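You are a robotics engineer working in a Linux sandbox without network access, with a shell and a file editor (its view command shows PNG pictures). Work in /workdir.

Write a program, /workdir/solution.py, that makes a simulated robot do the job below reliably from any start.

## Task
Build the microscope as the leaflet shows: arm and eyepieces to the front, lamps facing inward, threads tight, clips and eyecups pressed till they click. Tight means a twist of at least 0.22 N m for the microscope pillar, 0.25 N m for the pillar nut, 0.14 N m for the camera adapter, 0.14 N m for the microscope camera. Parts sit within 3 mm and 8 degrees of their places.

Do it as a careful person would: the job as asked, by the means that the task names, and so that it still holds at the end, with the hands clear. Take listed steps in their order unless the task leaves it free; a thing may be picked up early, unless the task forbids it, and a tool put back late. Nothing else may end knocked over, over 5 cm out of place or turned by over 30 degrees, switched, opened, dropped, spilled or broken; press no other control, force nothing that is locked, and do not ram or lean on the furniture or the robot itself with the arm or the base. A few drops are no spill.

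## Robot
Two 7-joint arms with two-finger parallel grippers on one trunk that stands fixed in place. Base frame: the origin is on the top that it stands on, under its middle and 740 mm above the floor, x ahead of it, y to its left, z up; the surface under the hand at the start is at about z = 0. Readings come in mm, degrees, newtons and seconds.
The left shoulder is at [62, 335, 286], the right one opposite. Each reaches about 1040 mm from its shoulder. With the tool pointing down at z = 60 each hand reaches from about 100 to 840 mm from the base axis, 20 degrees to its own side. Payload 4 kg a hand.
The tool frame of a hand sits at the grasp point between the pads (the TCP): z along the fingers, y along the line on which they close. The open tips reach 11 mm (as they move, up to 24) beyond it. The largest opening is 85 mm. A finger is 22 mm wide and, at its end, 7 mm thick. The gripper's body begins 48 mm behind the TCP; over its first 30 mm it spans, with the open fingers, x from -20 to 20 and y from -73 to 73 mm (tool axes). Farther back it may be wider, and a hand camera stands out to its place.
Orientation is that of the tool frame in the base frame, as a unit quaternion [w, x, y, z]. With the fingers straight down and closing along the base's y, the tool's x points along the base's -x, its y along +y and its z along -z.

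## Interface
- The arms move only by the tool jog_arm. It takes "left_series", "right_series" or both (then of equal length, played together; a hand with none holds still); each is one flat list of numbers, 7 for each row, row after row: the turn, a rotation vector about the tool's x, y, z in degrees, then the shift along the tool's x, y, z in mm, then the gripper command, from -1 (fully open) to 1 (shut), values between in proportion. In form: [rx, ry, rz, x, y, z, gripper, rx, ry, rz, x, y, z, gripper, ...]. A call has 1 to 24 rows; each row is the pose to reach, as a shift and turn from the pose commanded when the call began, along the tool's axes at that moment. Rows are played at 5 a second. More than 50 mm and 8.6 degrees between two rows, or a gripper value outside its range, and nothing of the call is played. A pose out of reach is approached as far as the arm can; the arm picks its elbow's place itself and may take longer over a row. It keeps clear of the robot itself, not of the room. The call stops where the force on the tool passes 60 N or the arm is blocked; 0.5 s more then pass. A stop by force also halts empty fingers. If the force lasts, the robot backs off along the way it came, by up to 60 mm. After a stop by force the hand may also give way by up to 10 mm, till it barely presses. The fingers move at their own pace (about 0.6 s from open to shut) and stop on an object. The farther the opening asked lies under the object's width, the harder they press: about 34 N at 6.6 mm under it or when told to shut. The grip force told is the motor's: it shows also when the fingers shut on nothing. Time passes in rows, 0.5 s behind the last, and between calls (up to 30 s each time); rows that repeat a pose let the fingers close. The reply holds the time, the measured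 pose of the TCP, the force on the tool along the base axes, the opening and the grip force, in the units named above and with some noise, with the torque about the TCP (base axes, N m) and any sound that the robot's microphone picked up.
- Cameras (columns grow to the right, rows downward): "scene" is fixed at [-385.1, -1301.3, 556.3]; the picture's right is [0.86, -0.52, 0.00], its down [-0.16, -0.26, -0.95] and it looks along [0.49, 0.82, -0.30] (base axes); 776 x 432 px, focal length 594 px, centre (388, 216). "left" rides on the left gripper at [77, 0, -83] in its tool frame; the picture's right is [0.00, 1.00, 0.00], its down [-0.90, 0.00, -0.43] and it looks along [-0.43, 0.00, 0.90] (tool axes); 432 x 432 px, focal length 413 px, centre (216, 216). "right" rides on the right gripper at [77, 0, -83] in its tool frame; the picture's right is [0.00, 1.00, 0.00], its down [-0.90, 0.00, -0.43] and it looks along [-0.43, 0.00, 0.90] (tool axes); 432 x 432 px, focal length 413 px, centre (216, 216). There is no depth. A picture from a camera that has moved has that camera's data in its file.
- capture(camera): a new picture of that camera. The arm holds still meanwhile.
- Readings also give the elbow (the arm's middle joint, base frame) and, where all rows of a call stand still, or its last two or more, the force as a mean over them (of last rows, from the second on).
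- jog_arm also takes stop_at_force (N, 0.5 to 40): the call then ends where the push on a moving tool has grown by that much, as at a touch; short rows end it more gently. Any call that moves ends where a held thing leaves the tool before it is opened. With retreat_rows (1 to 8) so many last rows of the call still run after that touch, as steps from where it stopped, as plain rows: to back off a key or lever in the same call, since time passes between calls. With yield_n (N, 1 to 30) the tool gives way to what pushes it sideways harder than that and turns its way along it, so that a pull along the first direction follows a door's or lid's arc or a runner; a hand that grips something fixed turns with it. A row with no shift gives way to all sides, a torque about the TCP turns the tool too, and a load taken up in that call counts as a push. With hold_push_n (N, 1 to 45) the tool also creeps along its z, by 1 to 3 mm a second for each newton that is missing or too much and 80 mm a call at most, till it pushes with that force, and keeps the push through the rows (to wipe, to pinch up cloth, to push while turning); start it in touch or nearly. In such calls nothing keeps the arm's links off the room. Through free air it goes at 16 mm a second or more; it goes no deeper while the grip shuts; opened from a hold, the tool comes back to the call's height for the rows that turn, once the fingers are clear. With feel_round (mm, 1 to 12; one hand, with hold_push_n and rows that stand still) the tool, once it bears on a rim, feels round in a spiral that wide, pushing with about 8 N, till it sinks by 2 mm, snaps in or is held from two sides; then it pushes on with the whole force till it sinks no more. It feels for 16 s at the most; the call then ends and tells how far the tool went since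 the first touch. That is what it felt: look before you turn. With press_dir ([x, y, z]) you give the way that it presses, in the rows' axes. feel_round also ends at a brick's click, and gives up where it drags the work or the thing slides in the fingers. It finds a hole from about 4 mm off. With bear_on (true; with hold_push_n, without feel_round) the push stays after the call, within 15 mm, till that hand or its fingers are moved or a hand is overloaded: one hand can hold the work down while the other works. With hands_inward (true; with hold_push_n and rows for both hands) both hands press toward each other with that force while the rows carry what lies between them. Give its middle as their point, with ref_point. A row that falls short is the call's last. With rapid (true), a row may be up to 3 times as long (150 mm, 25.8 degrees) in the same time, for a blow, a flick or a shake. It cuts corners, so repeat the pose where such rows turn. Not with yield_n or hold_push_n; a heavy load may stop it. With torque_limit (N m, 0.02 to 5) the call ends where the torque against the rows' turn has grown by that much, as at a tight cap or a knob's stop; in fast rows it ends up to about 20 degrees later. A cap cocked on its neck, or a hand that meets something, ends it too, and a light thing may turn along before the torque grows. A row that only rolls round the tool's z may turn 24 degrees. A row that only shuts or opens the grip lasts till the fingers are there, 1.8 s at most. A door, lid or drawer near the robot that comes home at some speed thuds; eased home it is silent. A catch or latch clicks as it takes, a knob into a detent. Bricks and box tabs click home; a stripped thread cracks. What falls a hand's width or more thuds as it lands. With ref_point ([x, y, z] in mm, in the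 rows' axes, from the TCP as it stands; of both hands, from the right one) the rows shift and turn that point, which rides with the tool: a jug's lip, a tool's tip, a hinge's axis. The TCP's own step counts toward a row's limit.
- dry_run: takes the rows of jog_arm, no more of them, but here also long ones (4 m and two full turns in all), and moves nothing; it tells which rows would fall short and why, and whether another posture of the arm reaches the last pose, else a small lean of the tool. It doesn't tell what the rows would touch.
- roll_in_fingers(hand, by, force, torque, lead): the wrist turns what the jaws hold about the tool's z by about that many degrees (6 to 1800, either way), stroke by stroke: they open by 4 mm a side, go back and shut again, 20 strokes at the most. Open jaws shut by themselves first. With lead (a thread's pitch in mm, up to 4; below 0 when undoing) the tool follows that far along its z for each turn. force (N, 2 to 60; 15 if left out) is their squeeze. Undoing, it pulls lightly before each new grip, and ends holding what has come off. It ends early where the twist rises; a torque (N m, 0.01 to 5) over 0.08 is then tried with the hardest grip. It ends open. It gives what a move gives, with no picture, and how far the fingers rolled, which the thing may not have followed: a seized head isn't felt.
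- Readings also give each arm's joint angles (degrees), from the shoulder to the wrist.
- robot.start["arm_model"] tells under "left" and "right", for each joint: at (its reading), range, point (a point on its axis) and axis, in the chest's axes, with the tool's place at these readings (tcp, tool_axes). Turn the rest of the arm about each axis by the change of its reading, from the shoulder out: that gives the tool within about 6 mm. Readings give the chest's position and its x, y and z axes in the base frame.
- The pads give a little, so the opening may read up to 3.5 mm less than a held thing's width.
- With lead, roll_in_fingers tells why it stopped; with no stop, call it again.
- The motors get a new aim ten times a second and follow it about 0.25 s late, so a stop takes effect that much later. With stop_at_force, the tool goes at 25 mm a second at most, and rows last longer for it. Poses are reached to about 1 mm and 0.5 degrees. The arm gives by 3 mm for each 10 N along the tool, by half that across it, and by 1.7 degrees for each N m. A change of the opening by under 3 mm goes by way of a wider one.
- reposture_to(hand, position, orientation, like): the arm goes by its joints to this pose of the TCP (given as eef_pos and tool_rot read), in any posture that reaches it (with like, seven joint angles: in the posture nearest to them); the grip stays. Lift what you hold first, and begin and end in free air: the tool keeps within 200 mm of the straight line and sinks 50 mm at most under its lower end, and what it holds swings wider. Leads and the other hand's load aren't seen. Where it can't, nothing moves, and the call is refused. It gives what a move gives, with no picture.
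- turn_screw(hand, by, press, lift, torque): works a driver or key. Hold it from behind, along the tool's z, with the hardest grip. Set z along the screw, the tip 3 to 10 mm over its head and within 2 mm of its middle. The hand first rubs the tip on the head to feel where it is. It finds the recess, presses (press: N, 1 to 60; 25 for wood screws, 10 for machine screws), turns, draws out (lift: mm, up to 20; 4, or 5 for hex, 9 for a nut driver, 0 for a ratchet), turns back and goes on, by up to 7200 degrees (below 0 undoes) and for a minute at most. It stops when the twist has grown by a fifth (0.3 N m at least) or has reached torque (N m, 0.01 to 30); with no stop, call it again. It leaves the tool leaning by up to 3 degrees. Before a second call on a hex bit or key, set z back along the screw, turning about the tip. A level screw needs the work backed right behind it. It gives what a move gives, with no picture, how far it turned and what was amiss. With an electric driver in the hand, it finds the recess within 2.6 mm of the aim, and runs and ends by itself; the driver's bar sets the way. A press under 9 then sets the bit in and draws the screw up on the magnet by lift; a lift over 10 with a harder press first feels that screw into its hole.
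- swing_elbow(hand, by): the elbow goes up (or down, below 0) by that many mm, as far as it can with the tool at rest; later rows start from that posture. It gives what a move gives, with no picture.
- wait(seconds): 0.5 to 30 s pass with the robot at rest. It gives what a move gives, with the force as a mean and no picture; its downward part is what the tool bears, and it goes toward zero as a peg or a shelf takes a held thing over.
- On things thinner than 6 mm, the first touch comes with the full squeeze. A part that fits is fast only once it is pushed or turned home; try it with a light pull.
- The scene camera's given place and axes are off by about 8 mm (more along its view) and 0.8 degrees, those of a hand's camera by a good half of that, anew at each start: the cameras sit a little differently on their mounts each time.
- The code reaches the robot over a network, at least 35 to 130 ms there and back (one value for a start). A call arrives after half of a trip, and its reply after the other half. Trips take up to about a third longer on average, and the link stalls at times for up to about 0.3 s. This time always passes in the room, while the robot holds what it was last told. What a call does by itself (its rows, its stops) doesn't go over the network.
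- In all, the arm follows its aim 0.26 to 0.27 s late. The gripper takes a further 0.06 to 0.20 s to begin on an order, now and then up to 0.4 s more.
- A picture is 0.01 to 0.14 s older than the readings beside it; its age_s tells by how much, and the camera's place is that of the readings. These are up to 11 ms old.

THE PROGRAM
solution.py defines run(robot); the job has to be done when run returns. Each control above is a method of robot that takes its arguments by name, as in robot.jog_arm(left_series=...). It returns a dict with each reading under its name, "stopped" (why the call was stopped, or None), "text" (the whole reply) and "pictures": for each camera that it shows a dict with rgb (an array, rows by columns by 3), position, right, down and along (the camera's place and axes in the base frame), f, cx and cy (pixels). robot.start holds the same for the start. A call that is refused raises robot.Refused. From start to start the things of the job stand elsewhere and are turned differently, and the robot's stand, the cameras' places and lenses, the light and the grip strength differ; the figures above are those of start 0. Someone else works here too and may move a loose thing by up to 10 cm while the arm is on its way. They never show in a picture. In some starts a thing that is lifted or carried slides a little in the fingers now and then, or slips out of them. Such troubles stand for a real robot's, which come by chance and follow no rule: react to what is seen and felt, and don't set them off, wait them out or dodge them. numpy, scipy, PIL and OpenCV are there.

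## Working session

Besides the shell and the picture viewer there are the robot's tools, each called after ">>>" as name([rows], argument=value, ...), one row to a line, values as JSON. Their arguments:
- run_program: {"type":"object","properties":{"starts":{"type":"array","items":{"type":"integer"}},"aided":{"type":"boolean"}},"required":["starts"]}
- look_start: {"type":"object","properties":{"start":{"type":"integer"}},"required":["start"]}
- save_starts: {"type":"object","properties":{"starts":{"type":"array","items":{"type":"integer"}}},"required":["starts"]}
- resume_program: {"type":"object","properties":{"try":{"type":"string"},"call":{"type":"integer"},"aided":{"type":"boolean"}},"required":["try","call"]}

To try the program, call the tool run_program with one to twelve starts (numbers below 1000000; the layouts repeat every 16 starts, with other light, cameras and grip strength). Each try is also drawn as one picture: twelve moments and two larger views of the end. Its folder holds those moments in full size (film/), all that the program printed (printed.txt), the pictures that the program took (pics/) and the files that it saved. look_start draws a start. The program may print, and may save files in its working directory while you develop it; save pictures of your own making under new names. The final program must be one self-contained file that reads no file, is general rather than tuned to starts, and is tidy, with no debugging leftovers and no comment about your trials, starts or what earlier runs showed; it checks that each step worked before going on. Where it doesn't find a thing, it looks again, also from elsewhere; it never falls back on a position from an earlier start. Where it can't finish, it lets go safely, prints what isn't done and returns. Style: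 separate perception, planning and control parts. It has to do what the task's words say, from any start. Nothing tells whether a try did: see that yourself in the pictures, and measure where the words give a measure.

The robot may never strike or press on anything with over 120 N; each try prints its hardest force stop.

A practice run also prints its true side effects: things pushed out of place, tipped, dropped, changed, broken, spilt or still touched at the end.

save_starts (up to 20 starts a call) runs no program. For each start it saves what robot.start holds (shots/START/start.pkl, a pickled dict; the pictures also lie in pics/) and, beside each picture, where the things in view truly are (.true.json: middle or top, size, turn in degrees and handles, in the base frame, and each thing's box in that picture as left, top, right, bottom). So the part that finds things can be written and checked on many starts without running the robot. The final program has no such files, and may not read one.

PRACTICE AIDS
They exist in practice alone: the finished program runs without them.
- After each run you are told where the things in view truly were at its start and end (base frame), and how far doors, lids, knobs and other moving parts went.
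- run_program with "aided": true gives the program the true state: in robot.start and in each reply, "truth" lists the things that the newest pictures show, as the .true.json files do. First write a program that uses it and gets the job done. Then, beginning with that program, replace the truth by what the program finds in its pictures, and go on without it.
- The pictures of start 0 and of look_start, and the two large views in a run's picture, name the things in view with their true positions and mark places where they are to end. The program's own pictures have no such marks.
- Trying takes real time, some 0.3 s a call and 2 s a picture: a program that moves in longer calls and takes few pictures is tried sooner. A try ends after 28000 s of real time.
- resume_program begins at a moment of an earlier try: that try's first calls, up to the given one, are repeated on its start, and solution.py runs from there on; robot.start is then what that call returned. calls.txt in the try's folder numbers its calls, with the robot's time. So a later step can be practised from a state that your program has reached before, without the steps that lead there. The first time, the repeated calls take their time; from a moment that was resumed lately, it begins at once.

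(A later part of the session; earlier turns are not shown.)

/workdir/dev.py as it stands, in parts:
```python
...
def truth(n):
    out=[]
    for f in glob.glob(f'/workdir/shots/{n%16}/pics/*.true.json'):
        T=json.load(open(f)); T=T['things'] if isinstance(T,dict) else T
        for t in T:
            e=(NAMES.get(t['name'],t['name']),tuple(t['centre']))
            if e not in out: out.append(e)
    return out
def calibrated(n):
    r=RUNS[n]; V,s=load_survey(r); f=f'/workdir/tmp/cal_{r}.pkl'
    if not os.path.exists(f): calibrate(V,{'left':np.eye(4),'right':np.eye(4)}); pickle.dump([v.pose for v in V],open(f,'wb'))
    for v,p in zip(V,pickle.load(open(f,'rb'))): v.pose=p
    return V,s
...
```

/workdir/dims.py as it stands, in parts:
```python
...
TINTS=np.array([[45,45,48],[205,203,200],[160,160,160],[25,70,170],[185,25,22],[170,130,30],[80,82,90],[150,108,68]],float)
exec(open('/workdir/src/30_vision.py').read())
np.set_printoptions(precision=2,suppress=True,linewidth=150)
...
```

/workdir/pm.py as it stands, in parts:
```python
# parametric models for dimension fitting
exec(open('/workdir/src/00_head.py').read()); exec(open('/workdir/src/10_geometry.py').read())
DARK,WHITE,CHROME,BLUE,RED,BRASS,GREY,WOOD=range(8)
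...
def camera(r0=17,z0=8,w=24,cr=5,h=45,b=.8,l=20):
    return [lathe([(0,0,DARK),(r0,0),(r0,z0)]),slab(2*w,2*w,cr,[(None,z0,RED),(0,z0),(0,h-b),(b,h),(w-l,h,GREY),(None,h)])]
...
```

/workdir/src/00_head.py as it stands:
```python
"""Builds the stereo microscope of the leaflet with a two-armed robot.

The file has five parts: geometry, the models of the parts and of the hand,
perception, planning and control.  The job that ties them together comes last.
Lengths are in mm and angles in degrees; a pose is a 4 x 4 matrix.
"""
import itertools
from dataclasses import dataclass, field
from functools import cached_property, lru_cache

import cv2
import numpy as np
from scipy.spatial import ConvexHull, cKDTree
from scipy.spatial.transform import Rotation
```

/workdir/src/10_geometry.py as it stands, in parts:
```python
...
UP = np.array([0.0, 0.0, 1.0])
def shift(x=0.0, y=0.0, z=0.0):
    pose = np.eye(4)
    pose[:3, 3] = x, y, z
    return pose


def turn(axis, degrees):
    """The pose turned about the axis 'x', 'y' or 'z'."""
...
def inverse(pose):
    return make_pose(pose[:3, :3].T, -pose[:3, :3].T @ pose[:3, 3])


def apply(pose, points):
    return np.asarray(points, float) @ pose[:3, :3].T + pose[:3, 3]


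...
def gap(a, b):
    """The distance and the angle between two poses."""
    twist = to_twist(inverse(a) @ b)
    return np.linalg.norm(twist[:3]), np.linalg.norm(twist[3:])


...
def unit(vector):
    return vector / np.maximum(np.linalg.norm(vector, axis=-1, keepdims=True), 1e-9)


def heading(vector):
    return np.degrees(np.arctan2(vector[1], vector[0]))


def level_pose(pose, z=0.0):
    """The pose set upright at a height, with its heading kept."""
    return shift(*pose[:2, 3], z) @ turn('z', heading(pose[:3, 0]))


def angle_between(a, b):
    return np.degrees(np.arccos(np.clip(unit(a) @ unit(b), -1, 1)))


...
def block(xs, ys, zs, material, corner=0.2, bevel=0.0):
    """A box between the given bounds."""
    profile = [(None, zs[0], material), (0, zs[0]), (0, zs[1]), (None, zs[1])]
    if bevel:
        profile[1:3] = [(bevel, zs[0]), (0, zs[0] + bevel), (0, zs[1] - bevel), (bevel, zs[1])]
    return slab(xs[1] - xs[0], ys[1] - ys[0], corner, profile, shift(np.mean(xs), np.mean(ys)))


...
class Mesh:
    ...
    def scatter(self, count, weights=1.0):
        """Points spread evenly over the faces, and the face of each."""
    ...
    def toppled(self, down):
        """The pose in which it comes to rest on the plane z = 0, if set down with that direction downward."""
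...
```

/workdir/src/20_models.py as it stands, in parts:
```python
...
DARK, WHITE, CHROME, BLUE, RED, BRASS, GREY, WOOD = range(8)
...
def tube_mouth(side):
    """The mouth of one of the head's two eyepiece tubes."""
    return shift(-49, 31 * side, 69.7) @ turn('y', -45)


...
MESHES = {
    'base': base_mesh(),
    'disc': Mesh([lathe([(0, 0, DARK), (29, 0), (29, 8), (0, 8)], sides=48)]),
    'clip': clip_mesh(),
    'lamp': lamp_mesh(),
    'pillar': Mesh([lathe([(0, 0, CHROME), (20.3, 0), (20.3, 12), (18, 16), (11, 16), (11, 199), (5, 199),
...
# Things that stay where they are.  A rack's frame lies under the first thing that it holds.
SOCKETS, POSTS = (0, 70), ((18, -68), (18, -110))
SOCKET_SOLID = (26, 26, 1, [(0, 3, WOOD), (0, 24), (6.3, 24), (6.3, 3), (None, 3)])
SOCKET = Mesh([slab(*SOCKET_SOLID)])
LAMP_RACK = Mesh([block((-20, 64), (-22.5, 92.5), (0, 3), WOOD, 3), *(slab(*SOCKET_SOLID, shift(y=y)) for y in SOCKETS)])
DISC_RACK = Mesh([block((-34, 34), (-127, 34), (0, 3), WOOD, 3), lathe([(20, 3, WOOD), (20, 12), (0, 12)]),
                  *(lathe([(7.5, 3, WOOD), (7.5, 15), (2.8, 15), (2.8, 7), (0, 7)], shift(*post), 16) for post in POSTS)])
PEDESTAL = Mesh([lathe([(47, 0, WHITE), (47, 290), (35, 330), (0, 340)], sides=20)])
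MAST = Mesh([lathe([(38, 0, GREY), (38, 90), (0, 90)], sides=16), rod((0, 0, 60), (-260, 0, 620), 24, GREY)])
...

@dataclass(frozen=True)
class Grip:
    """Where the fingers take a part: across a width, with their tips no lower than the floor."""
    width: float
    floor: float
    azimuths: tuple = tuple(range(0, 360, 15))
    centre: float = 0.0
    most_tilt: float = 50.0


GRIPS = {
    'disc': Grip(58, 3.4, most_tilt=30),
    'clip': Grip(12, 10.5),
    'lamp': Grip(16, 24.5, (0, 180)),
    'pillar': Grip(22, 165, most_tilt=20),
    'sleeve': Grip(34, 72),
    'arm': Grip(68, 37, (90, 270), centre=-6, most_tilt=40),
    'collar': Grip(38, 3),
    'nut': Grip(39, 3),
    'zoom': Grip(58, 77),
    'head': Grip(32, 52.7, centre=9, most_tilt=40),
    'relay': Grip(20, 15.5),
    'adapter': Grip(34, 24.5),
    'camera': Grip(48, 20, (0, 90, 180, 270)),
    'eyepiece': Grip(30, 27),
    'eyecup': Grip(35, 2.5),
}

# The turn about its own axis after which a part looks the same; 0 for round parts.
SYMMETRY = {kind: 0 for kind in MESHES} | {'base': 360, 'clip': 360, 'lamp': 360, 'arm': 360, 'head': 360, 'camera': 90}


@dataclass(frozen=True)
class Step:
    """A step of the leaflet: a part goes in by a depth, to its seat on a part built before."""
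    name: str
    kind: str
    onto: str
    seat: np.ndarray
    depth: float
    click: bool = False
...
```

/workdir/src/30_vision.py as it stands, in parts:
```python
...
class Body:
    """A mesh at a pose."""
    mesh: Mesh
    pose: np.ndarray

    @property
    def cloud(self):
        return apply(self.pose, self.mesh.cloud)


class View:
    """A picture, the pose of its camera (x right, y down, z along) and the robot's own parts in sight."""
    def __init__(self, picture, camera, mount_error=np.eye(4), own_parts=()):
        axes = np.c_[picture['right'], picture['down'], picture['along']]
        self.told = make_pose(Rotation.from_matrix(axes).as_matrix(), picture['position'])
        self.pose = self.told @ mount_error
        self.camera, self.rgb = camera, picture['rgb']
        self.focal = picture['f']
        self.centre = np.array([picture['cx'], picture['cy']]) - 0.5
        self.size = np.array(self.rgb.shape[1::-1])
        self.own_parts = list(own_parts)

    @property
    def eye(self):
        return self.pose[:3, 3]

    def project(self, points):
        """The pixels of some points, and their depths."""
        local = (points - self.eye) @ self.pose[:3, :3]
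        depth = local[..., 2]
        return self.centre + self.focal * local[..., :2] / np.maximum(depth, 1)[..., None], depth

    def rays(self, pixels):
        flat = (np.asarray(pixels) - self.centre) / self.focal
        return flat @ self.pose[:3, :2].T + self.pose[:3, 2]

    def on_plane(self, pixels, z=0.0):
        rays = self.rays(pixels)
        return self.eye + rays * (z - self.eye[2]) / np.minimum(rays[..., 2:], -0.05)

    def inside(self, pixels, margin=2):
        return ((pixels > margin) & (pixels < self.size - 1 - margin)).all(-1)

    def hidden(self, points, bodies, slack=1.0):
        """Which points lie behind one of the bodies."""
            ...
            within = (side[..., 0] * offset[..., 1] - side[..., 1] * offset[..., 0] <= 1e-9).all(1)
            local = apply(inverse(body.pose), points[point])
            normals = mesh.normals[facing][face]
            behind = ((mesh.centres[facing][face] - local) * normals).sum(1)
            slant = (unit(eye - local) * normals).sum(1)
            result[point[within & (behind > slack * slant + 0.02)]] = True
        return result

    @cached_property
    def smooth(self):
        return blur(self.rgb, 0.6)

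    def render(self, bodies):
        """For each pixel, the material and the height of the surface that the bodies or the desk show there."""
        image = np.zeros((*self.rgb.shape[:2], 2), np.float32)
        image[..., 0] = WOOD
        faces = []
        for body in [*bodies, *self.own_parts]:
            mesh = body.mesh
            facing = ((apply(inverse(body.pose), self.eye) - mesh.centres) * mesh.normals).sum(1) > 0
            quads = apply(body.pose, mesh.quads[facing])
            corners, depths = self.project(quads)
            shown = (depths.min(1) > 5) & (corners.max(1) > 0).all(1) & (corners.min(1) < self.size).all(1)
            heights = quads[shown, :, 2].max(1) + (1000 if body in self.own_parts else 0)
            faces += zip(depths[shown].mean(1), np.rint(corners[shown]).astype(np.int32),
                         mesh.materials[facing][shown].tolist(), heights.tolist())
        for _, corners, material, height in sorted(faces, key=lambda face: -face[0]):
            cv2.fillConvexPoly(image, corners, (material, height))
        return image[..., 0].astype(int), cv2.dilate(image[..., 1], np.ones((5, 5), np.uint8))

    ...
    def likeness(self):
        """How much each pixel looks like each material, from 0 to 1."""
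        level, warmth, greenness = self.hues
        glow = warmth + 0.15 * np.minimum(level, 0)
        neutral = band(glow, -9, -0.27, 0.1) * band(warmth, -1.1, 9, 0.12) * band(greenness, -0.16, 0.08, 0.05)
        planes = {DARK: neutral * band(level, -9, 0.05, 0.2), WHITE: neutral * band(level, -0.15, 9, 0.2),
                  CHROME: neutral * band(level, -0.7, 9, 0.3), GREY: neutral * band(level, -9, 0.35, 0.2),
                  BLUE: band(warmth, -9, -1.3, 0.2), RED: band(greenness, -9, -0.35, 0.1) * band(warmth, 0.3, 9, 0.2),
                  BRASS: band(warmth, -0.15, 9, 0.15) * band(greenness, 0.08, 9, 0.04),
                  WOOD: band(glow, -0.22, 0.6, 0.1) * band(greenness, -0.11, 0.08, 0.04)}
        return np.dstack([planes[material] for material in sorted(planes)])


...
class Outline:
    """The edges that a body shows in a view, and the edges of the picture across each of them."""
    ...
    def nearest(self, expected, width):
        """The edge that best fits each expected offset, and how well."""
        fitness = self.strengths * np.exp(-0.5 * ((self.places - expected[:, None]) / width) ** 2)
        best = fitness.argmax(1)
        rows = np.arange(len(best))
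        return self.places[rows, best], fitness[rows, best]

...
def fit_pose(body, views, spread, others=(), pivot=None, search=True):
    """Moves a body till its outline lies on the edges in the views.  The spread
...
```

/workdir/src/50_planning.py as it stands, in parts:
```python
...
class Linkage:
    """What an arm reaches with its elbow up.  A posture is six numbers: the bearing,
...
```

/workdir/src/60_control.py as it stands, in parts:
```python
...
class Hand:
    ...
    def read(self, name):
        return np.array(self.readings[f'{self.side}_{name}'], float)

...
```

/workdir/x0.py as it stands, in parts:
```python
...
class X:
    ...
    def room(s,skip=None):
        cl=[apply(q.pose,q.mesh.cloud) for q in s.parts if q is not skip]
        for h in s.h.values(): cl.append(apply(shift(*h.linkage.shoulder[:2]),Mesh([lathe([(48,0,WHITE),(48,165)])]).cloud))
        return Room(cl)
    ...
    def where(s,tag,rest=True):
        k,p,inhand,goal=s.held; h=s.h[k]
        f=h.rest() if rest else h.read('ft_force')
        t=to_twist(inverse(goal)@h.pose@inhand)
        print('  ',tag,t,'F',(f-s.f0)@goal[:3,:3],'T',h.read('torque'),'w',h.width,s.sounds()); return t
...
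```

```bash
cd /workdir && python3 - <<'E'
s=open('/workdir/src/20_models.py').read()
s=s.replace("((18, -68), (18, -110))","((20, -68), (20, -110))").replace("block((-34, 34), (-127, 34), (0, 3), WOOD, 3)","block((-32, 32), (-123, 33), (0, 3), WOOD, 3)")
s=s.replace("(7.5, 15), (2.8, 15), (2.8, 7), (0, 7)]","(7.5, 13.6), (2.8, 13.6), (2.8, 6), (0, 6)]")
a=s.index("@dataclass(frozen=True)\nclass Grip:")
s=s[:a]+'''@dataclass(frozen=True)
class Grip:
    """Where the fingers take a part: across a width, with their tips no lower than the floor
    as long as they are within the shoulder's radius."""
    width: float
    floor: float
    azimuths: tuple = tuple(range(0, 360, 15))
    centre: float = 0.0
    shoulder: float = 22.0


SQUARE = (0, 90, 180, 270)
GRIPS = {
    'disc': [Grip(58, 3.4)],
    'clip': [Grip(12, 10.5, shoulder=4.5)],
    'lamp': [Grip(16, 24.5, SQUARE, shoulder=12)],
    'pillar': [Grip(22, 165), Grip(22, 80)],
    'sleeve': [Grip(34, 72), Grip(34, 45)],
    'arm': [Grip(68, 37, (90, 270), centre=-6), Grip(50, 30, (0, 180), centre=16)],
    'collar': [Grip(38, 3)],
    'nut': [Grip(39.5, 3)],
    'zoom': [Grip(58, 77), Grip(58, 52)],
    'head': [Grip(32, 52.7, centre=9)],
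    'relay': [Grip(20, 15.5)],
    'adapter': [Grip(34, 24.5)],
    'camera': [Grip(48, 20, SQUARE)],
    'eyepiece': [Grip(30, 27)],
    'eyecup': [Grip(35, 2.5)],
}
PILLAR_FOOT = Grip(40.6, 2.0)

WEIGHTS = {kind: 0.5 for kind in MESHES} | {'pillar': 4.1, 'arm': 3.7, 'zoom': 3.7, 'head': 3.4, 'camera': 1.2}

# The turn about its own axis after which a part looks the same; 0 for round parts.
SYMMETRY = {kind: 0 for kind in MESHES} | {'base': 360, 'clip': 360, 'lamp': 360, 'arm': 360, 'head': 360, 'camera': 90}


@dataclass(frozen=True)
class Thread:
    """A part rests this high on the start of its thread, and is tight at this torque (N m)."""
    start: float
    pitch: float
    torque: float


@dataclass(frozen=True)
class Step:
    """A step of the leaflet: a part goes in by a depth, to its seat on a part built before.
    It has a lead if the first stretch of that way is a loose fit."""
    name: str
    kind: str
    onto: str
    seat: np.ndarray
    depth: float
    lead: float = 0.0
    click: bool = False
    thread: Thread = None


STEPS = [
    Step('stage disc', 'disc', 'base', shift(-20, 0, 20.5), 2.2),
    *(Step(f'{name} clip', 'clip', 'base', shift(26, 22 * side, 20.4), 7.3, click=True)
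      for name, side in (('first', 1), ('second', -1))),
    *(Step(f'{name} lamp', 'lamp', 'base', shift(-20, 72 * side, 20) @ turn('z', -90 * side), 22)
      for name, side in (('first', 1), ('second', -1))),
    Step('pillar', 'pillar', 'base', shift(75, 0, 20), 14.5, thread=Thread(6.4, 1.5, 0.22)),
    Step('riser sleeve', 'sleeve', 'pillar', shift(z=16), 195, lead=12),
    Step('focus arm', 'arm', 'pillar', shift(z=120), 91, lead=12),
    Step('collar', 'collar', 'pillar', shift(z=180), 31, lead=12),
    Step('pillar nut', 'nut', 'pillar', shift(z=200), 11, thread=Thread(9, 1.5, 0.25)),
    Step('zoom body', 'zoom', 'focus arm', shift(-95, 0, 15.4 - 48), 48, lead=18.5),
    Step('viewing head', 'head', 'zoom body', shift(z=89), 11),
    Step('relay lens', 'relay', 'viewing head', shift(9, 0, 51.5), 13.5),
    Step('camera adapter', 'adapter', 'viewing head', shift(9, 0, 57), 8, thread=Thread(3, 1.0, 0.14)),
    Step('camera', 'camera', 'camera adapter', shift(z=38), 6, thread=Thread(2, 1.0, 0.14)),
    *(Step(f'{name} eyepiece', 'eyepiece', 'viewing head', tube_mouth(side) @ shift(z=-24.5), 24.5)
      for name, side in (('first', 1), ('second', -1))),
    *(Step(f'{name} eyecup', 'eyecup', f'{name} eyepiece', shift(z=46.6), 5.4, click=True)
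      for name in ('first', 'second')),
]
'''
open('/workdir/src/20_models.py','w').write(s)

s=open('/workdir/src/30_vision.py').read()
a=s.index("    def render"); b=s.index("    @cached_property\n    def hues")
s=s[:a]+'''    def background(self, bodies):
        """For each pixel, how much it looks like the desk or like the body that should show there,
        and the height of that surface."""
        key = b''.join(body.pose.tobytes() for body in bodies)
        if self.rendered[0] != key:
            image = np.zeros((*self.rgb.shape[:2], 2), np.float32)
            image[..., 0] = WOOD
            faces = [face for body in [*bodies, *self.own_parts] for face in self.faces_of(body)]
            for _, corners, material, height in sorted(faces, key=lambda face: -face[0]):
                cv2.fillConvexPoly(image, corners, (material, height))
            expected = np.take_along_axis(self.likeness, image[..., :1].astype(int), 2)[..., 0]
            self.rendered = key, np.maximum(expected, self.likeness[..., WOOD]), cv2.dilate(image[..., 1], np.ones((5, 5)))
        return self.rendered[1:]

    def faces_of(self, body):
        """The depth, the corners, the material and the height of each face that is turned to the camera."""
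        mesh = body.mesh
        facing = ((apply(inverse(body.pose), self.eye) - mesh.centres) * mesh.normals).sum(1) > 0
        quads = apply(body.pose, mesh.quads[facing])
        corners, depths = self.project(quads)
        shown = (depths.min(1) > 5) & (corners.max(1) > 0).all(1) & (corners.min(1) < self.size).all(1)
        heights = quads[shown, :, 2].max(1) + (1000 if body in self.own_parts else 0)
        return zip(depths[shown].mean(1), np.rint(corners[shown]).astype(np.int32),
                   mesh.materials[facing][shown].tolist(), heights.tolist())

'''+s[b:]
s=s.replace("        self.own_parts = list(own_parts)\n","        self.own_parts = list(own_parts)\n        self.rendered = (None,)\n")
s=s.replace("return np.dstack([planes[material] for material in sorted(planes)])","return np.dstack([planes[material] for material in sorted(planes)]).astype(np.float32)")
open('/workdir/src/30_vision.py','w').write(s)
E
rm src/38_racks.py
cat > src/36_finding.py <<'E'


@dataclass(eq=False)
class Part(Body):
    kind: str
    quality: float = 0.0

    @property
    def lean(self):
        return angle_between(self.pose[:3, 2], UP)

    @property
    def plumb(self):
        """Whether it stands square on what bears it, so that its height and its lean are known."""
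        return self.lean < 0.5


def usual_pose(kind):
    """How a part stands when it is laid out: in its rack or on the desk."""
    return {'disc': shift(z=12), 'clip': shift(z=6.3), 'lamp': shift(z=3.3) @ turn('y', 3)}.get(kind, np.eye(4))


@lru_cache(maxsize=None)
def resting_poses(kind):
    """The ways in which a part may lie on a flat surface."""
    mesh, poses = MESHES[kind], []
    sideways = [(1, 0, 0)] if SYMMETRY[kind] < 360 else [(0, 1, 0), (0, -1, 0), (1, 0, 0), (-1, 0, 0)]
    for down in [(0, 0, -1), *sideways, (0, 0, 1)]:
        pose = mesh.toppled(np.array(down, float))
        if all(angle_between(pose[2, :3], known[2, :3]) > 20 for known in poses):
            poses.append(shift(-pose[0, 3], -pose[1, 3]) @ pose)
    return poses[:{'base': 1, 'sleeve': 2, 'collar': 2, 'lamp': 3}.get(kind)]


class Volume:
    """What some views show at each point of a grid over the desk: the mean likeness to each material,
    and in the last plane whether any of them sees through that point to the desk or to a known thing."""

    CELL, LAYER, LAYERS = 3.0, 5.0, 58

    def __init__(self, views, low, high, known):
        self.low = np.array(low, float)
        self.shape = tuple(np.ceil((high - self.low)[::-1] / self.CELL).astype(int))
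        self.planes = np.zeros((self.LAYERS, WOOD + 1, *self.shape), np.uint8)
        self.seen = np.zeros((self.LAYERS, *self.shape), bool)
        images = []
        for view in views:
            clear, heights = view.background(known)
            likeness = np.dstack([view.likeness[..., :WOOD], np.ones_like(clear), clear])
            images.append(((likeness * 255).astype(np.uint8), heights))
        for layer, planes in enumerate(self.planes):
            z = layer * self.LAYER
            total, clear = np.zeros((*self.shape, WOOD + 1), np.uint16), planes[-1]
            for view, (image, heights) in zip(views, images):
                window, values = self.slice_of(view, cv2.copyTo(image, (heights < z + 4).astype(np.uint8)), z)
                if values is not None:
                    total[window] += values[..., :-1]
                    clear[window] = np.maximum(clear[window], values[..., -1])
            self.seen[layer] = total[..., -1] > 200
            planes[:WOOD] = (total[..., :-1] * (255 / np.maximum(total[..., -1:], 330, dtype=np.float32))).transpose(2, 0, 1)

    def slice_of(self, view, image, z):
        """The window of the grid that a view covers at a height, and what its image holds there."""
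        corners = view.on_plane([[0, 0], [0, 1], [1, 0], [1, 1]] * view.size, z)[:, :2]
        cells = np.clip((corners - self.low) / self.CELL, 0, self.shape[::-1]).astype(int)
        (left, top), (right, bottom) = cells.min(0), cells.max(0)
        if left == right or top == bottom or view.eye[2] < z + 40:
            return None, None
        origin = np.r_[self.low + self.CELL * np.array([left, top]), z]
        lens = np.array([[view.focal, 0, view.centre[0]], [0, view.focal, view.centre[1]], [0, 0, 1]])
        warp = lens @ view.pose[:3, :3].T @ np.c_[self.CELL * np.eye(3)[:, :2], origin - view.eye]
        values = cv2.warpPerspective(image, warp, (int(right - left), int(bottom - top)),
                                     flags=cv2.INTER_LINEAR | cv2.WARP_INVERSE_MAP)
        return np.s_[top:bottom, left:right], values

    def places(self, mask):
        return self.low + self.CELL * np.argwhere(mask)[:, ::-1]

    def footprints(self, bodies, margin=0):
        """The cells under some bodies."""
        mask = np.zeros(self.shape, np.uint8)
        for body in bodies:
            cells = np.rint((body.cloud[:, :2] - self.low) / self.CELL).astype(np.int32)
            cv2.fillConvexPoly(mask, cv2.convexHull(cells), 1)
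        return cv2.distanceTransform(1 - mask, cv2.DIST_L2, 3) * self.CELL <= margin

    def mean_over(self, points, channel=-1):
        """For each place of the grid, the mean of a plane at points that lie so far from it."""
        cells = np.rint(points / [self.CELL, self.CELL, self.LAYER]).astype(int)
        rows, columns = self.shape
        total = np.zeros(self.shape, np.uint16)
        for u, v, layer in cells:
            if abs(u) < columns and abs(v) < rows and layer < self.LAYERS:
                total[max(-v, 0):rows - max(v, 0), max(-u, 0):columns - max(u, 0)] += \
                    self.planes[layer, channel, max(v, 0):rows - max(-v, 0), max(u, 0):columns - max(-u, 0)]
        return total * np.float32(1 / 255 / len(points))

    def candidates(self, kind, rest, allowed, count=15):
        """The likeliest poses on the allowed cells, with their scores, of a part that lies as in the given pose."""
        patches, shell, core = probes(MESHES[kind], rest)
        strictness = np.clip(120 / (np.ptp(shell[:, 2]) + 5), 1, 6)     # a tall part hides what is round it
        period = SYMMETRY[kind] if rest[2, 2] ** 2 > 0.999 else 360
        yaws = np.linspace(0, period, int(np.radians(period) * np.abs(shell[:, :2]).max() / 7) + 1, endpoint=False)
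        best, best_yaw = np.zeros((2, 2, *self.shape), np.float32)
        for yaw in yaws:
            turned, half = turn('z', yaw), int(yaw // 180)
            score = self.mean_over(apply(turned, shell)) ** strictness * (1 - 0.8 * self.mean_over(apply(turned, core)))
            for material, points in patches:
                score *= self.mean_over(apply(turned, points), material) ** (1 / len(patches))
            best_yaw[half, score > best[half]] = yaw
            best[half] = np.maximum(best[half], score * allowed)
        found = []
        while len(found) < count and best.max() > 0.03:
            half, v, u = peak = np.unravel_index(best.argmax(), best.shape)
            found.append((best[peak], shift(*self.low + self.CELL * np.array([u, v])) @ turn('z', best_yaw[peak]) @ rest))
            cv2.circle(best[half], (int(u), int(v)), 5, 0, -1)
        return found

    def clutter(self, known):
        """Points on the things that aren't known, as high as they may be, and all places that they cover."""
        solid = np.logical_and.accumulate((self.planes[:, -1] < 128) | ~self.seen)
        covered = solid[0] & self.seen[0] & ~self.footprints(known, 12)
        bulky = cv2.morphologyEx(covered.astype(np.uint8), cv2.MORPH_OPEN, np.ones((4, 4), np.uint8))
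        heights = cv2.dilate((solid.sum(0) * bulky).astype(np.uint8), np.ones((2, 2), np.uint8)) * self.LAYER
        lowest = cv2.erode(heights, np.ones((7, 7), np.uint8))
        sparse = np.zeros(self.shape, bool)
        sparse[::3, ::3] = True
        layers = [np.insert(self.places(sparse & (heights >= z) & (lowest < z + 10)), 2, z, axis=1)
                  for z in np.arange(10, self.LAYERS * self.LAYER + 1, 10)]
        return np.vstack(layers), self.places(covered | ~self.seen[0])


def probes(mesh, pose):
    """Patches of points on the top of a solid with their materials, points in the air round it, and points in it."""
    points, faces = mesh.scatter(2000)
    points, normals = apply(pose, points), mesh.normals[faces] @ pose[:3, :3].T
    materials, plan = mesh.materials[faces], cKDTree(points[:, :2])
    cover = np.array([points[close, 2].max() for close in plan.query_ball_point(points[:, :2], 2)])
    order = np.argsort(-points[:, 2])
    highest = order[np.unique(np.floor(points[order, :2] / 2), axis=0, return_index=True)[1]]
    top = np.isin(np.arange(len(points)), highest) & (normals[:, 2] > -0.1) & (cover < points[:, 2] + 4)
    upper = points[:, 2] > points[top, 2].max() - 25
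    patches = [(material, points[top & (materials == material) & (upper == high)])
               for material in set(materials) for high in (True, False)]
    patches = [(material, thinned(patch, 30)) for material, patch in patches if len(patch) > 0.08 * top.sum()]
    free = np.all([plan.query((points + distance * normals)[:, :2])[0] > 3.5 for distance in (5.5, 25)], axis=0)
    shell = points + 5.5 * normals
    return patches, thinned(shell[free & (shell[:, 2] > points[:, 2].min())], 70), thinned(points[top] - 2 * UP, 30)


def thinned(items, count):
    return items[np.random.default_rng(0).permutation(len(items))[:count]]


def pixel_index(pixels):
    return tuple(np.rint(pixels).astype(int).T[::-1])


def near(bodies, body, distance=200):
    """The other bodies within a distance of one."""
    return [other for other in bodies if other is not body
            and np.linalg.norm(other.middle[:2] - body.middle[:2]) < distance + other.mesh.radius]


def colour_match(body, views, known):
    """The share of a body's surface that has the right colour in the views."""
    points, faces = body.mesh.scatter(400)
    points, normals = apply(body.pose, points), body.mesh.normals[faces] @ body.pose[:3, :3].T
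    right, total = 0.0, 1e-6
    for view in views:
        pixels, _ = view.project(points)
        weights = (unit(view.eye - points) * normals).sum(1) * view.inside(pixels)
        shown = np.flatnonzero(weights > 0.2)
        shown = shown[~view.hidden(points[shown], [body, *near(known, body), *view.own_parts])]
        materials = body.mesh.materials[faces[shown]]
        likeness = view.likeness[pixel_index(pixels[shown])]
        match = likeness[np.arange(len(shown)), materials]
        mirrored = np.where(materials == CHROME, likeness[:, WOOD] * (normals[shown, 2] < 0.6), 0)
        right += weights[shown] @ np.maximum(match, mirrored)
        total += weights[shown].sum()
    return right / total


def contour_match(body, views, known):
    """The share of a body's contour that lies on edges of the views, and the share with the background beside it."""
    sums = np.full(3, 1e-6)
    for view in views:
        outline = Outline(body, view, near(known, body), 3)
        if len(outline.index):
            beside = outline.pixels + 3.5 * outline.normals
            behind = view.eye + view.rays(beside) * (outline.depths + 2 * body.mesh.radius)[:, None]
            weights = outline.weights * outline.rim * ~view.hidden(behind, [body, *view.own_parts])
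            fitness = outline.nearest(np.zeros(len(weights)), 1.2)[1]
            sums += weights.sum(), weights @ fitness, weights @ view.background(known)[0][pixel_index(beside)]
    return sums[1:] / max(sums[0], 40)


def views_of(body, views, known=(), count=4):
    """The views that show a body best."""
    top = np.r_[body.middle[:2], body.cloud[:, 2].max()]

    def shows(view):
        pixel, depth = view.project(body.middle)
        return depth > 60 and view.inside(pixel, 8) and not view.hidden(top[None], view.own_parts + near(known, body))[0]

    def distance(view):
        pixel, depth = view.project(body.middle)
        return depth * (1 + (np.abs(pixel - view.centre).max() / view.centre[0]) ** 4)

    return sorted(filter(shows, views), key=distance)[:count]


def examine(kind, pose, views, known, freedom=1.0):
    """Fits a part near a pose and judges how well it explains the views.
    The freedom tells how far its height and its lean may still be off."""
    part = Part(MESHES[kind], pose, kind)
    views, others = views_of(part, views, known), near(known, part)
    turning = 250 / part.mesh.radius if SYMMETRY[kind] or 5 < part.lean < 175 else 0
    freedom *= not part.plumb
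    if kind == 'lamp' and part.lean < 10:
        others.append(Body(SOCKET, level_pose(pose)))
    for _ in range(2 if views else 0):
        fit = fit_pose(part, views, [2.5, 2.5, 1.5 * freedom, 2.5 * freedom, 2.5 * freedom, turning], others)
        moved, part.pose = gap(part.pose, fit.pose), fit.pose
        edged, free = contour_match(part, views, known)
        part.quality = np.sqrt(fit.support * edged * free * colour_match(part, views, known))
        if part.quality < 0.2 or (moved[0] < 3 and moved[1] < turning + 1):
            break
    return part


def overlap(part, other):
    """Whether two parts claim much of the same room."""
    small, large = sorted((part.cloud, other.cloud), key=len)
    return (cKDTree(large).query(small, distance_upper_bound=3)[0] < 3).mean() > 0.4


def find_racks(parts, views):
    """The racks, found from the parts that stand in them."""
    lamps, discs, clips = ([part.pose for part in parts if part.kind == kind and part.lean < 8 and part.pose[2, 3] > least]
                           for kind, least in (('lamp', 1.5), ('disc', 8), ('clip', 5)))
    guesses = [[Body(LAMP_RACK, level_pose(lamp) @ shift(y=-y)) for lamp in lamps for y in SOCKETS],
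               [Body(DISC_RACK, shift(*disc[:2, 3]) @ turn('z', heading(clip[:2, 3] - disc[:2, 3]) - heading(post)))
                for disc in discs for clip in clips for post in POSTS
                if abs(np.linalg.norm(clip[:2, 3] - disc[:2, 3]) - np.hypot(*post)) < 5]]
    racks = []
    for bodies in filter(None, guesses):
        fits = [fit_pose(body, views_of(body, views), [1, 1, 0, 0, 0, 1.5], near(parts, body), body.pose) for body in bodies]
        racks.append(Body(bodies[0].mesh, max(fits, key=lambda fit: fit.support).pose))
    return racks


class Desk:
    """What is known of the desk: the parts, loose or built, the things that stay, and the clutter."""

    LOW, HIGH = np.array([-60, -1050]), np.array([760, 500])
    SURE, LIKELY, POSSIBLE = 0.58, 0.48, 0.36       # how well a part must explain the views

    def __init__(self, shoulders):
        self.fixtures = [Body(MAST, np.eye(4)), *(Body(PEDESTAL, shift(*shoulder[:2])) for shoulder in shoulders)]
        self.racks, self.parts, self.built = [], [], {}
        self.held = None
        self.mistakes = []
        self.clutter, self.covered = np.zeros((0, 3)), np.zeros((0, 2))

    def things(self, without=None):
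        return [body for body in self.fixtures + self.racks + self.parts if body not in (without, self.held)]

    def loose(self):
        return [part for part in self.parts if part not in self.built.values() and part is not self.held]

    def missing(self):
        wanted = Counter(['base', *(step.kind for step in STEPS)])
        return wanted - Counter(part.kind for part in self.parts)

    def take_stock(self, views):
        """Finds the parts, their racks and the clutter in views of the whole desk."""
        for least in (self.SURE, self.LIKELY):
            self.search(views, self.LOW, self.HIGH, least)
        self.racks = self.racks or find_racks(self.parts, views)
        self.search(views, self.LOW, self.HIGH, self.POSSIBLE, fallen=True)
        clutter, self.covered = Volume(views, self.LOW, self.HIGH, self.things()).clutter(self.things())
        self.clutter = clutter[clutter[:, 0] > 110]

    def search_near(self, views, place, reach):
        """Looks for the missing parts round a place."""
        low, high = np.maximum(place[:2] - reach, self.LOW), np.minimum(place[:2] + reach, self.HIGH)
        self.search(views, low, high, self.SURE)
        self.search(views, low, high, self.LIKELY if len(views) < 3 else self.POSSIBLE, fallen=True)

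    def search(self, views, low, high, least, fallen=False):
        """Adds the missing parts that show between two corners of the desk."""
        missing, known = self.missing(), self.things()
        if not missing:
            return
        volume, pool = Volume(views, low, high, known), []
        for kind, count in missing.items():
            good = []
            for pose in self.guesses(volume, kind, fallen)[:40 if fallen else 8]:
                pool.append(examine(kind, pose, views, known))
                if pool[-1].quality > 0.62 and not any(overlap(pool[-1], part) for part in good):
                    good.append(pool[-1])
                if len(good) == count and not fallen:
                    break
        for part in sorted(pool, key=lambda part: -part.quality * part.mesh.radius ** 0.1 * (1 if part.lean < 135 else 0.8)):
            rivals = near(self.loose() + [wrong for wrong in self.mistakes if wrong.kind == part.kind], part, 100)
            if (part.quality > least + 0.12 * (part.kind == 'clip') and self.missing()[part.kind]
                    and not any(overlap(part, other) for other in rivals)):
                self.parts.append(part)
                if part.kind == 'base':
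                    self.built['base'] = part

    def guesses(self, volume, kind, fallen):
        """Poses at which a part may be, the likeliest first."""
        base = [self.built['base']] if 'base' in self.built else []
        on_base = volume.footprints(base)
        free = ~volume.footprints([part for part in self.things() if isinstance(part, Part) and part not in base
                                   and part.cloud[:, 2].min() < 60])
        options = [(usual_pose(kind), free & ~on_base)]
        if fallen:
            options += [(shift(z=z) @ pose, free & cells) for pose in resting_poses(kind)
                        for z, cells in ((0, ~on_base), (20, on_base)) if cells.any()]
        found = []
        for number, (rest, allowed) in enumerate(options):
            for score, pose in volume.candidates(kind, rest, allowed):
                centre = apply(pose, MESHES[kind].mass_centre)
                raised = number and any(over(rack, centre) for rack in self.racks)
                found.append((score, shift(z=3 if raised else 0) @ pose))
        return [pose for _, pose in sorted(found, key=lambda entry: -entry[0])]

    def review(self, views, wanted=None):
        """Checks the loose parts that the views show well, and forgets those that aren't there any more."""
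        for part in self.loose():
            known = self.things(without=part)
            showing = [view for view in views_of(part, views, known)
                       if part is wanted or shown_share(part, view, known) > 0.8]
            if showing:
                seen = examine(part.kind, part.pose, showing, known, freedom=0.4)
                if seen.quality < (0.33 if part is wanted else 0.2):
                    self.parts.remove(part)
                elif part is wanted or gap(seen.pose, part.pose)[0] > 3 and seen.quality > self.LIKELY:
                    part.pose, part.quality = seen.pose, seen.quality

    def move_built(self, name, pose):
        """Notes a new pose of a built part, and of all that is built on it."""
        change = pose @ inverse(self.built[name].pose)
        moved = {name}
        for step in STEPS:
            if step.onto in moved and step.name in self.built:
                moved.add(step.name)
        for other in moved:
            self.built[other].pose = change @ self.built[other].pose

    def free_places(self, radius):
        """Places with nothing but the bare desk within a radius."""
        taken = cKDTree(np.vstack([self.covered, *(body.cloud[:, :2] for body in self.things())]))
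        grid = np.mgrid[90:600:30, -800:400:30].reshape(2, -1).T.astype(float)
        return grid[taken.query(grid)[0] > radius]


def over(body, point):
    local = apply(inverse(body.pose), point)
    return (local[:2] > body.mesh.low[:2]).all() and (local[:2] < body.mesh.high[:2]).all()


def shown_share(body, view, known):
    """The share of a body that is in a view and not behind other things."""
    points = thinned(body.cloud, 60)
    return (view.inside(view.project(points)[0], 6) & ~view.hidden(points, view.own_parts + near(known, body))).mean()
E
python3 - <<'E'
s=open('/workdir/src/30_vision.py').read()
s=s.replace('''    @property
    def cloud(self):''','''    @property
    def middle(self):
        return apply(self.pose, self.mesh.middle)

    @property
    def cloud(self):''',1)
open('/workdir/src/30_vision.py','w').write(s)
s=open('/workdir/src/00_head.py').read()
s=s.replace("import itertools\nfrom dataclasses import dataclass, field","import itertools\nfrom collections import Counter\nfrom dataclasses import dataclass")
open('/workdir/src/00_head.py','w').write(s)
E
cat > t3.py <<'E'
exec(open('/workdir/dev.py').read())
for n in map(int,sys.argv[1:]):
    V,s=calibrated(n); T=truth(n); t=time.time()
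    D=Desk([Linkage(s,k).shoulder for k in('left','right')]); D.take_stock(V); F=D.parts
    def tag(q):
        nr=min(T,key=lambda e:np.linalg.norm(q.middle[:2]-e[1][:2])); d=np.linalg.norm(q.middle[:2]-nr[1][:2])
        return '%s %.2f'%(q.kind,q.quality)+(' L%d z%.1f'%(q.lean,q.pose[2,3]) if q.lean>5 else '')+((('' if d<3 else ' d%d'%d) if nr[0]==q.kind else ' ON-'+nr[0]) if d<30 else ' (%d,%d)'%tuple(q.middle[:2]))
    print(n,'%.0fs'%(time.time()-t),list(D.missing()),len(D.racks),len(D.clutter),' | '.join(tag(q) for q in F if q.quality<.48 or 'ON-' in tag(q) or ' d' in tag(q) or ' L' in tag(q)))
    pickle.dump(dict(parts=[(q.kind,q.pose,q.quality) for q in F],racks=[(r.mesh is LAMP_RACK,r.pose) for r in D.racks],clutter=D.clutter,covered=D.covered),open(f'/workdir/tmp/desk_{n}.pkl','wb'))
E
export OMP_NUM_THREADS=1; python3 -c "
exec(open('lib.py').read())
for k in MESHES: print(k,[(np.round(p[2],2).tolist()) for p in resting_poses(k)])"; time (python3 t3.py 0 1 2 3 4 5 6 7 >tmp/o1 2>&1 & python3 t3.py 8 9 10 11 12 13 14 15 >tmp/o2 2>&1; wait); cat tmp/o1 tmp/o2 | sed "s/'//g"
```

```text
base [[0.0, 0.0, 1.0, 0.0]]
disc [[0.0, 0.0, 1.0, 0.0], [-1.0, 0.07, 0.0, 28.94], [-0.0, 0.0, -1.0, 8.0]]
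clip [[0.21, 0.0, 0.98, 0.5], [0.05, -1.0, 0.0, 5.99], [0.05, 1.0, 0.0, 5.99], [-0.99, 0.16, 0.0, 5.93], [0.25, 0.0, -0.97, 19.65]]
lamp [[-0.92, 0.0, 0.39, 5.52], [0.01, -1.0, 0.01, 7.82], [0.01, 1.0, 0.01, 7.82]]
pillar [[0.0, 0.0, 1.0, 0.0], [-0.99, 0.09, -0.05, 20.79], [-0.0, 0.0, -1.0, 211.0]]
sleeve [[0.0, 0.0, 1.0, 0.0], [-1.0, -0.09, 0.0, 16.94]]
arm [[0.0, 0.0, 1.0, 0.0], [0.0, -1.0, 0.0, 46.8], [0.0, 1.0, 0.0, 46.8], [-1.0, 0.0, 0.0, 28.0], [0.35, 0.0, -0.94, 66.01], [0.01, 0.0, -1.0, 60.17]]
collar [[0.0, 0.0, 1.0, 0.0], [-1.0, 0.09, -0.0, 18.93]]
nut [[0.0, 0.0, 1.0, 0.0], [-1.0, -0.09, 0.0, 19.63], [-0.0, 0.0, -1.0, 20.0]]
zoom [[0.0, 0.0, 1.0, 0.0], [-1.0, 0.07, 0.06, 25.89], [-0.0, 0.0, -1.0, 100.0]]
head [[0.0, 0.0, 1.0, 0.0], [0.0, -1.0, 0.0, 47.0], [0.0, 1.0, 0.0, 47.0], [-1.0, 0.0, 0.0, 28.0], [0.83, 0.0, 0.56, 16.54], [-0.24, 0.0, -0.97, 69.11]]
relay [[0.0, 0.0, 1.0, 0.0], [-1.0, -0.09, 0.0, 9.96], [-0.0, 0.0, -1.0, 26.0]]
adapter [[0.0, 0.0, 1.0, 0.0], [-1.0, 0.09, 0.0, 19.92], [-0.0, 0.0, -1.0, 44.0]]
camera [[0.0, 0.0, 1.0, 0.0], [-1.0, 0.0, 0.0, 24.0], [-0.0, 0.0, -1.0, 45.0]]
eyepiece [[0.0, 0.0, 1.0, 0.0], [-1.0, 0.09, 0.0, 14.94], [-0.0, 0.0, -1.0, 52.0]]
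eyecup [[0.0, 0.0, 1.0, 0.0], [-0.99, -0.09, 0.1, 16.65], [-0.0, 0.0, -1.0, 17.0]]
/workdir/src/36_finding.py:85: RuntimeWarning: overflow encountered in multiply
  return cv2.distanceTransform(1 - mask, cv2.DIST_L2, 3) * self.CELL <= margin
0 82s [zoom] 1 14231 lamp 0.51 L89 z11.3 | relay 0.47
1 36s [] 2 17753 
2 38s [] 2 14771 
3 41s [] 2 10823 
4 78s [lamp] 2 14074 eyecup 0.45 (462,-699)
5 51s [] 2 15534 clip 0.67 d4 | eyecup 0.47 (294,-620)
6 80s [] 2 14286 
7 105s [] 2 16273 clip 0.63 L90 z5.3
/workdir/src/36_finding.py:85: RuntimeWarning: overflow encountered in multiply
  return cv2.distanceTransform(1 - mask, cv2.DIST_L2, 3) * self.CELL <= margin
8 71s [] 1 15940 clip 0.55 L89 z6.0 (212,-19)
9 55s [] 2 16100 lamp 0.55 L89 z11.5
10 62s [] 2 13861 lamp 0.46 L90 z11.1
11 36s [] 2 14728 
12 91s [clip, zoom, relay] 2 14072 lamp 0.48 L90 z9.2 (413,299)
13 123s [] 2 10835 clip 0.69 L91 z5.3 | lamp 0.58 L89 z11.3
14 82s [] 2 18227 clip 0.58 L90 z5.7 d3
15 48s [] 2 15608 
real	9m31.295s
user	17m2.693s
sys	0m23.281s
```

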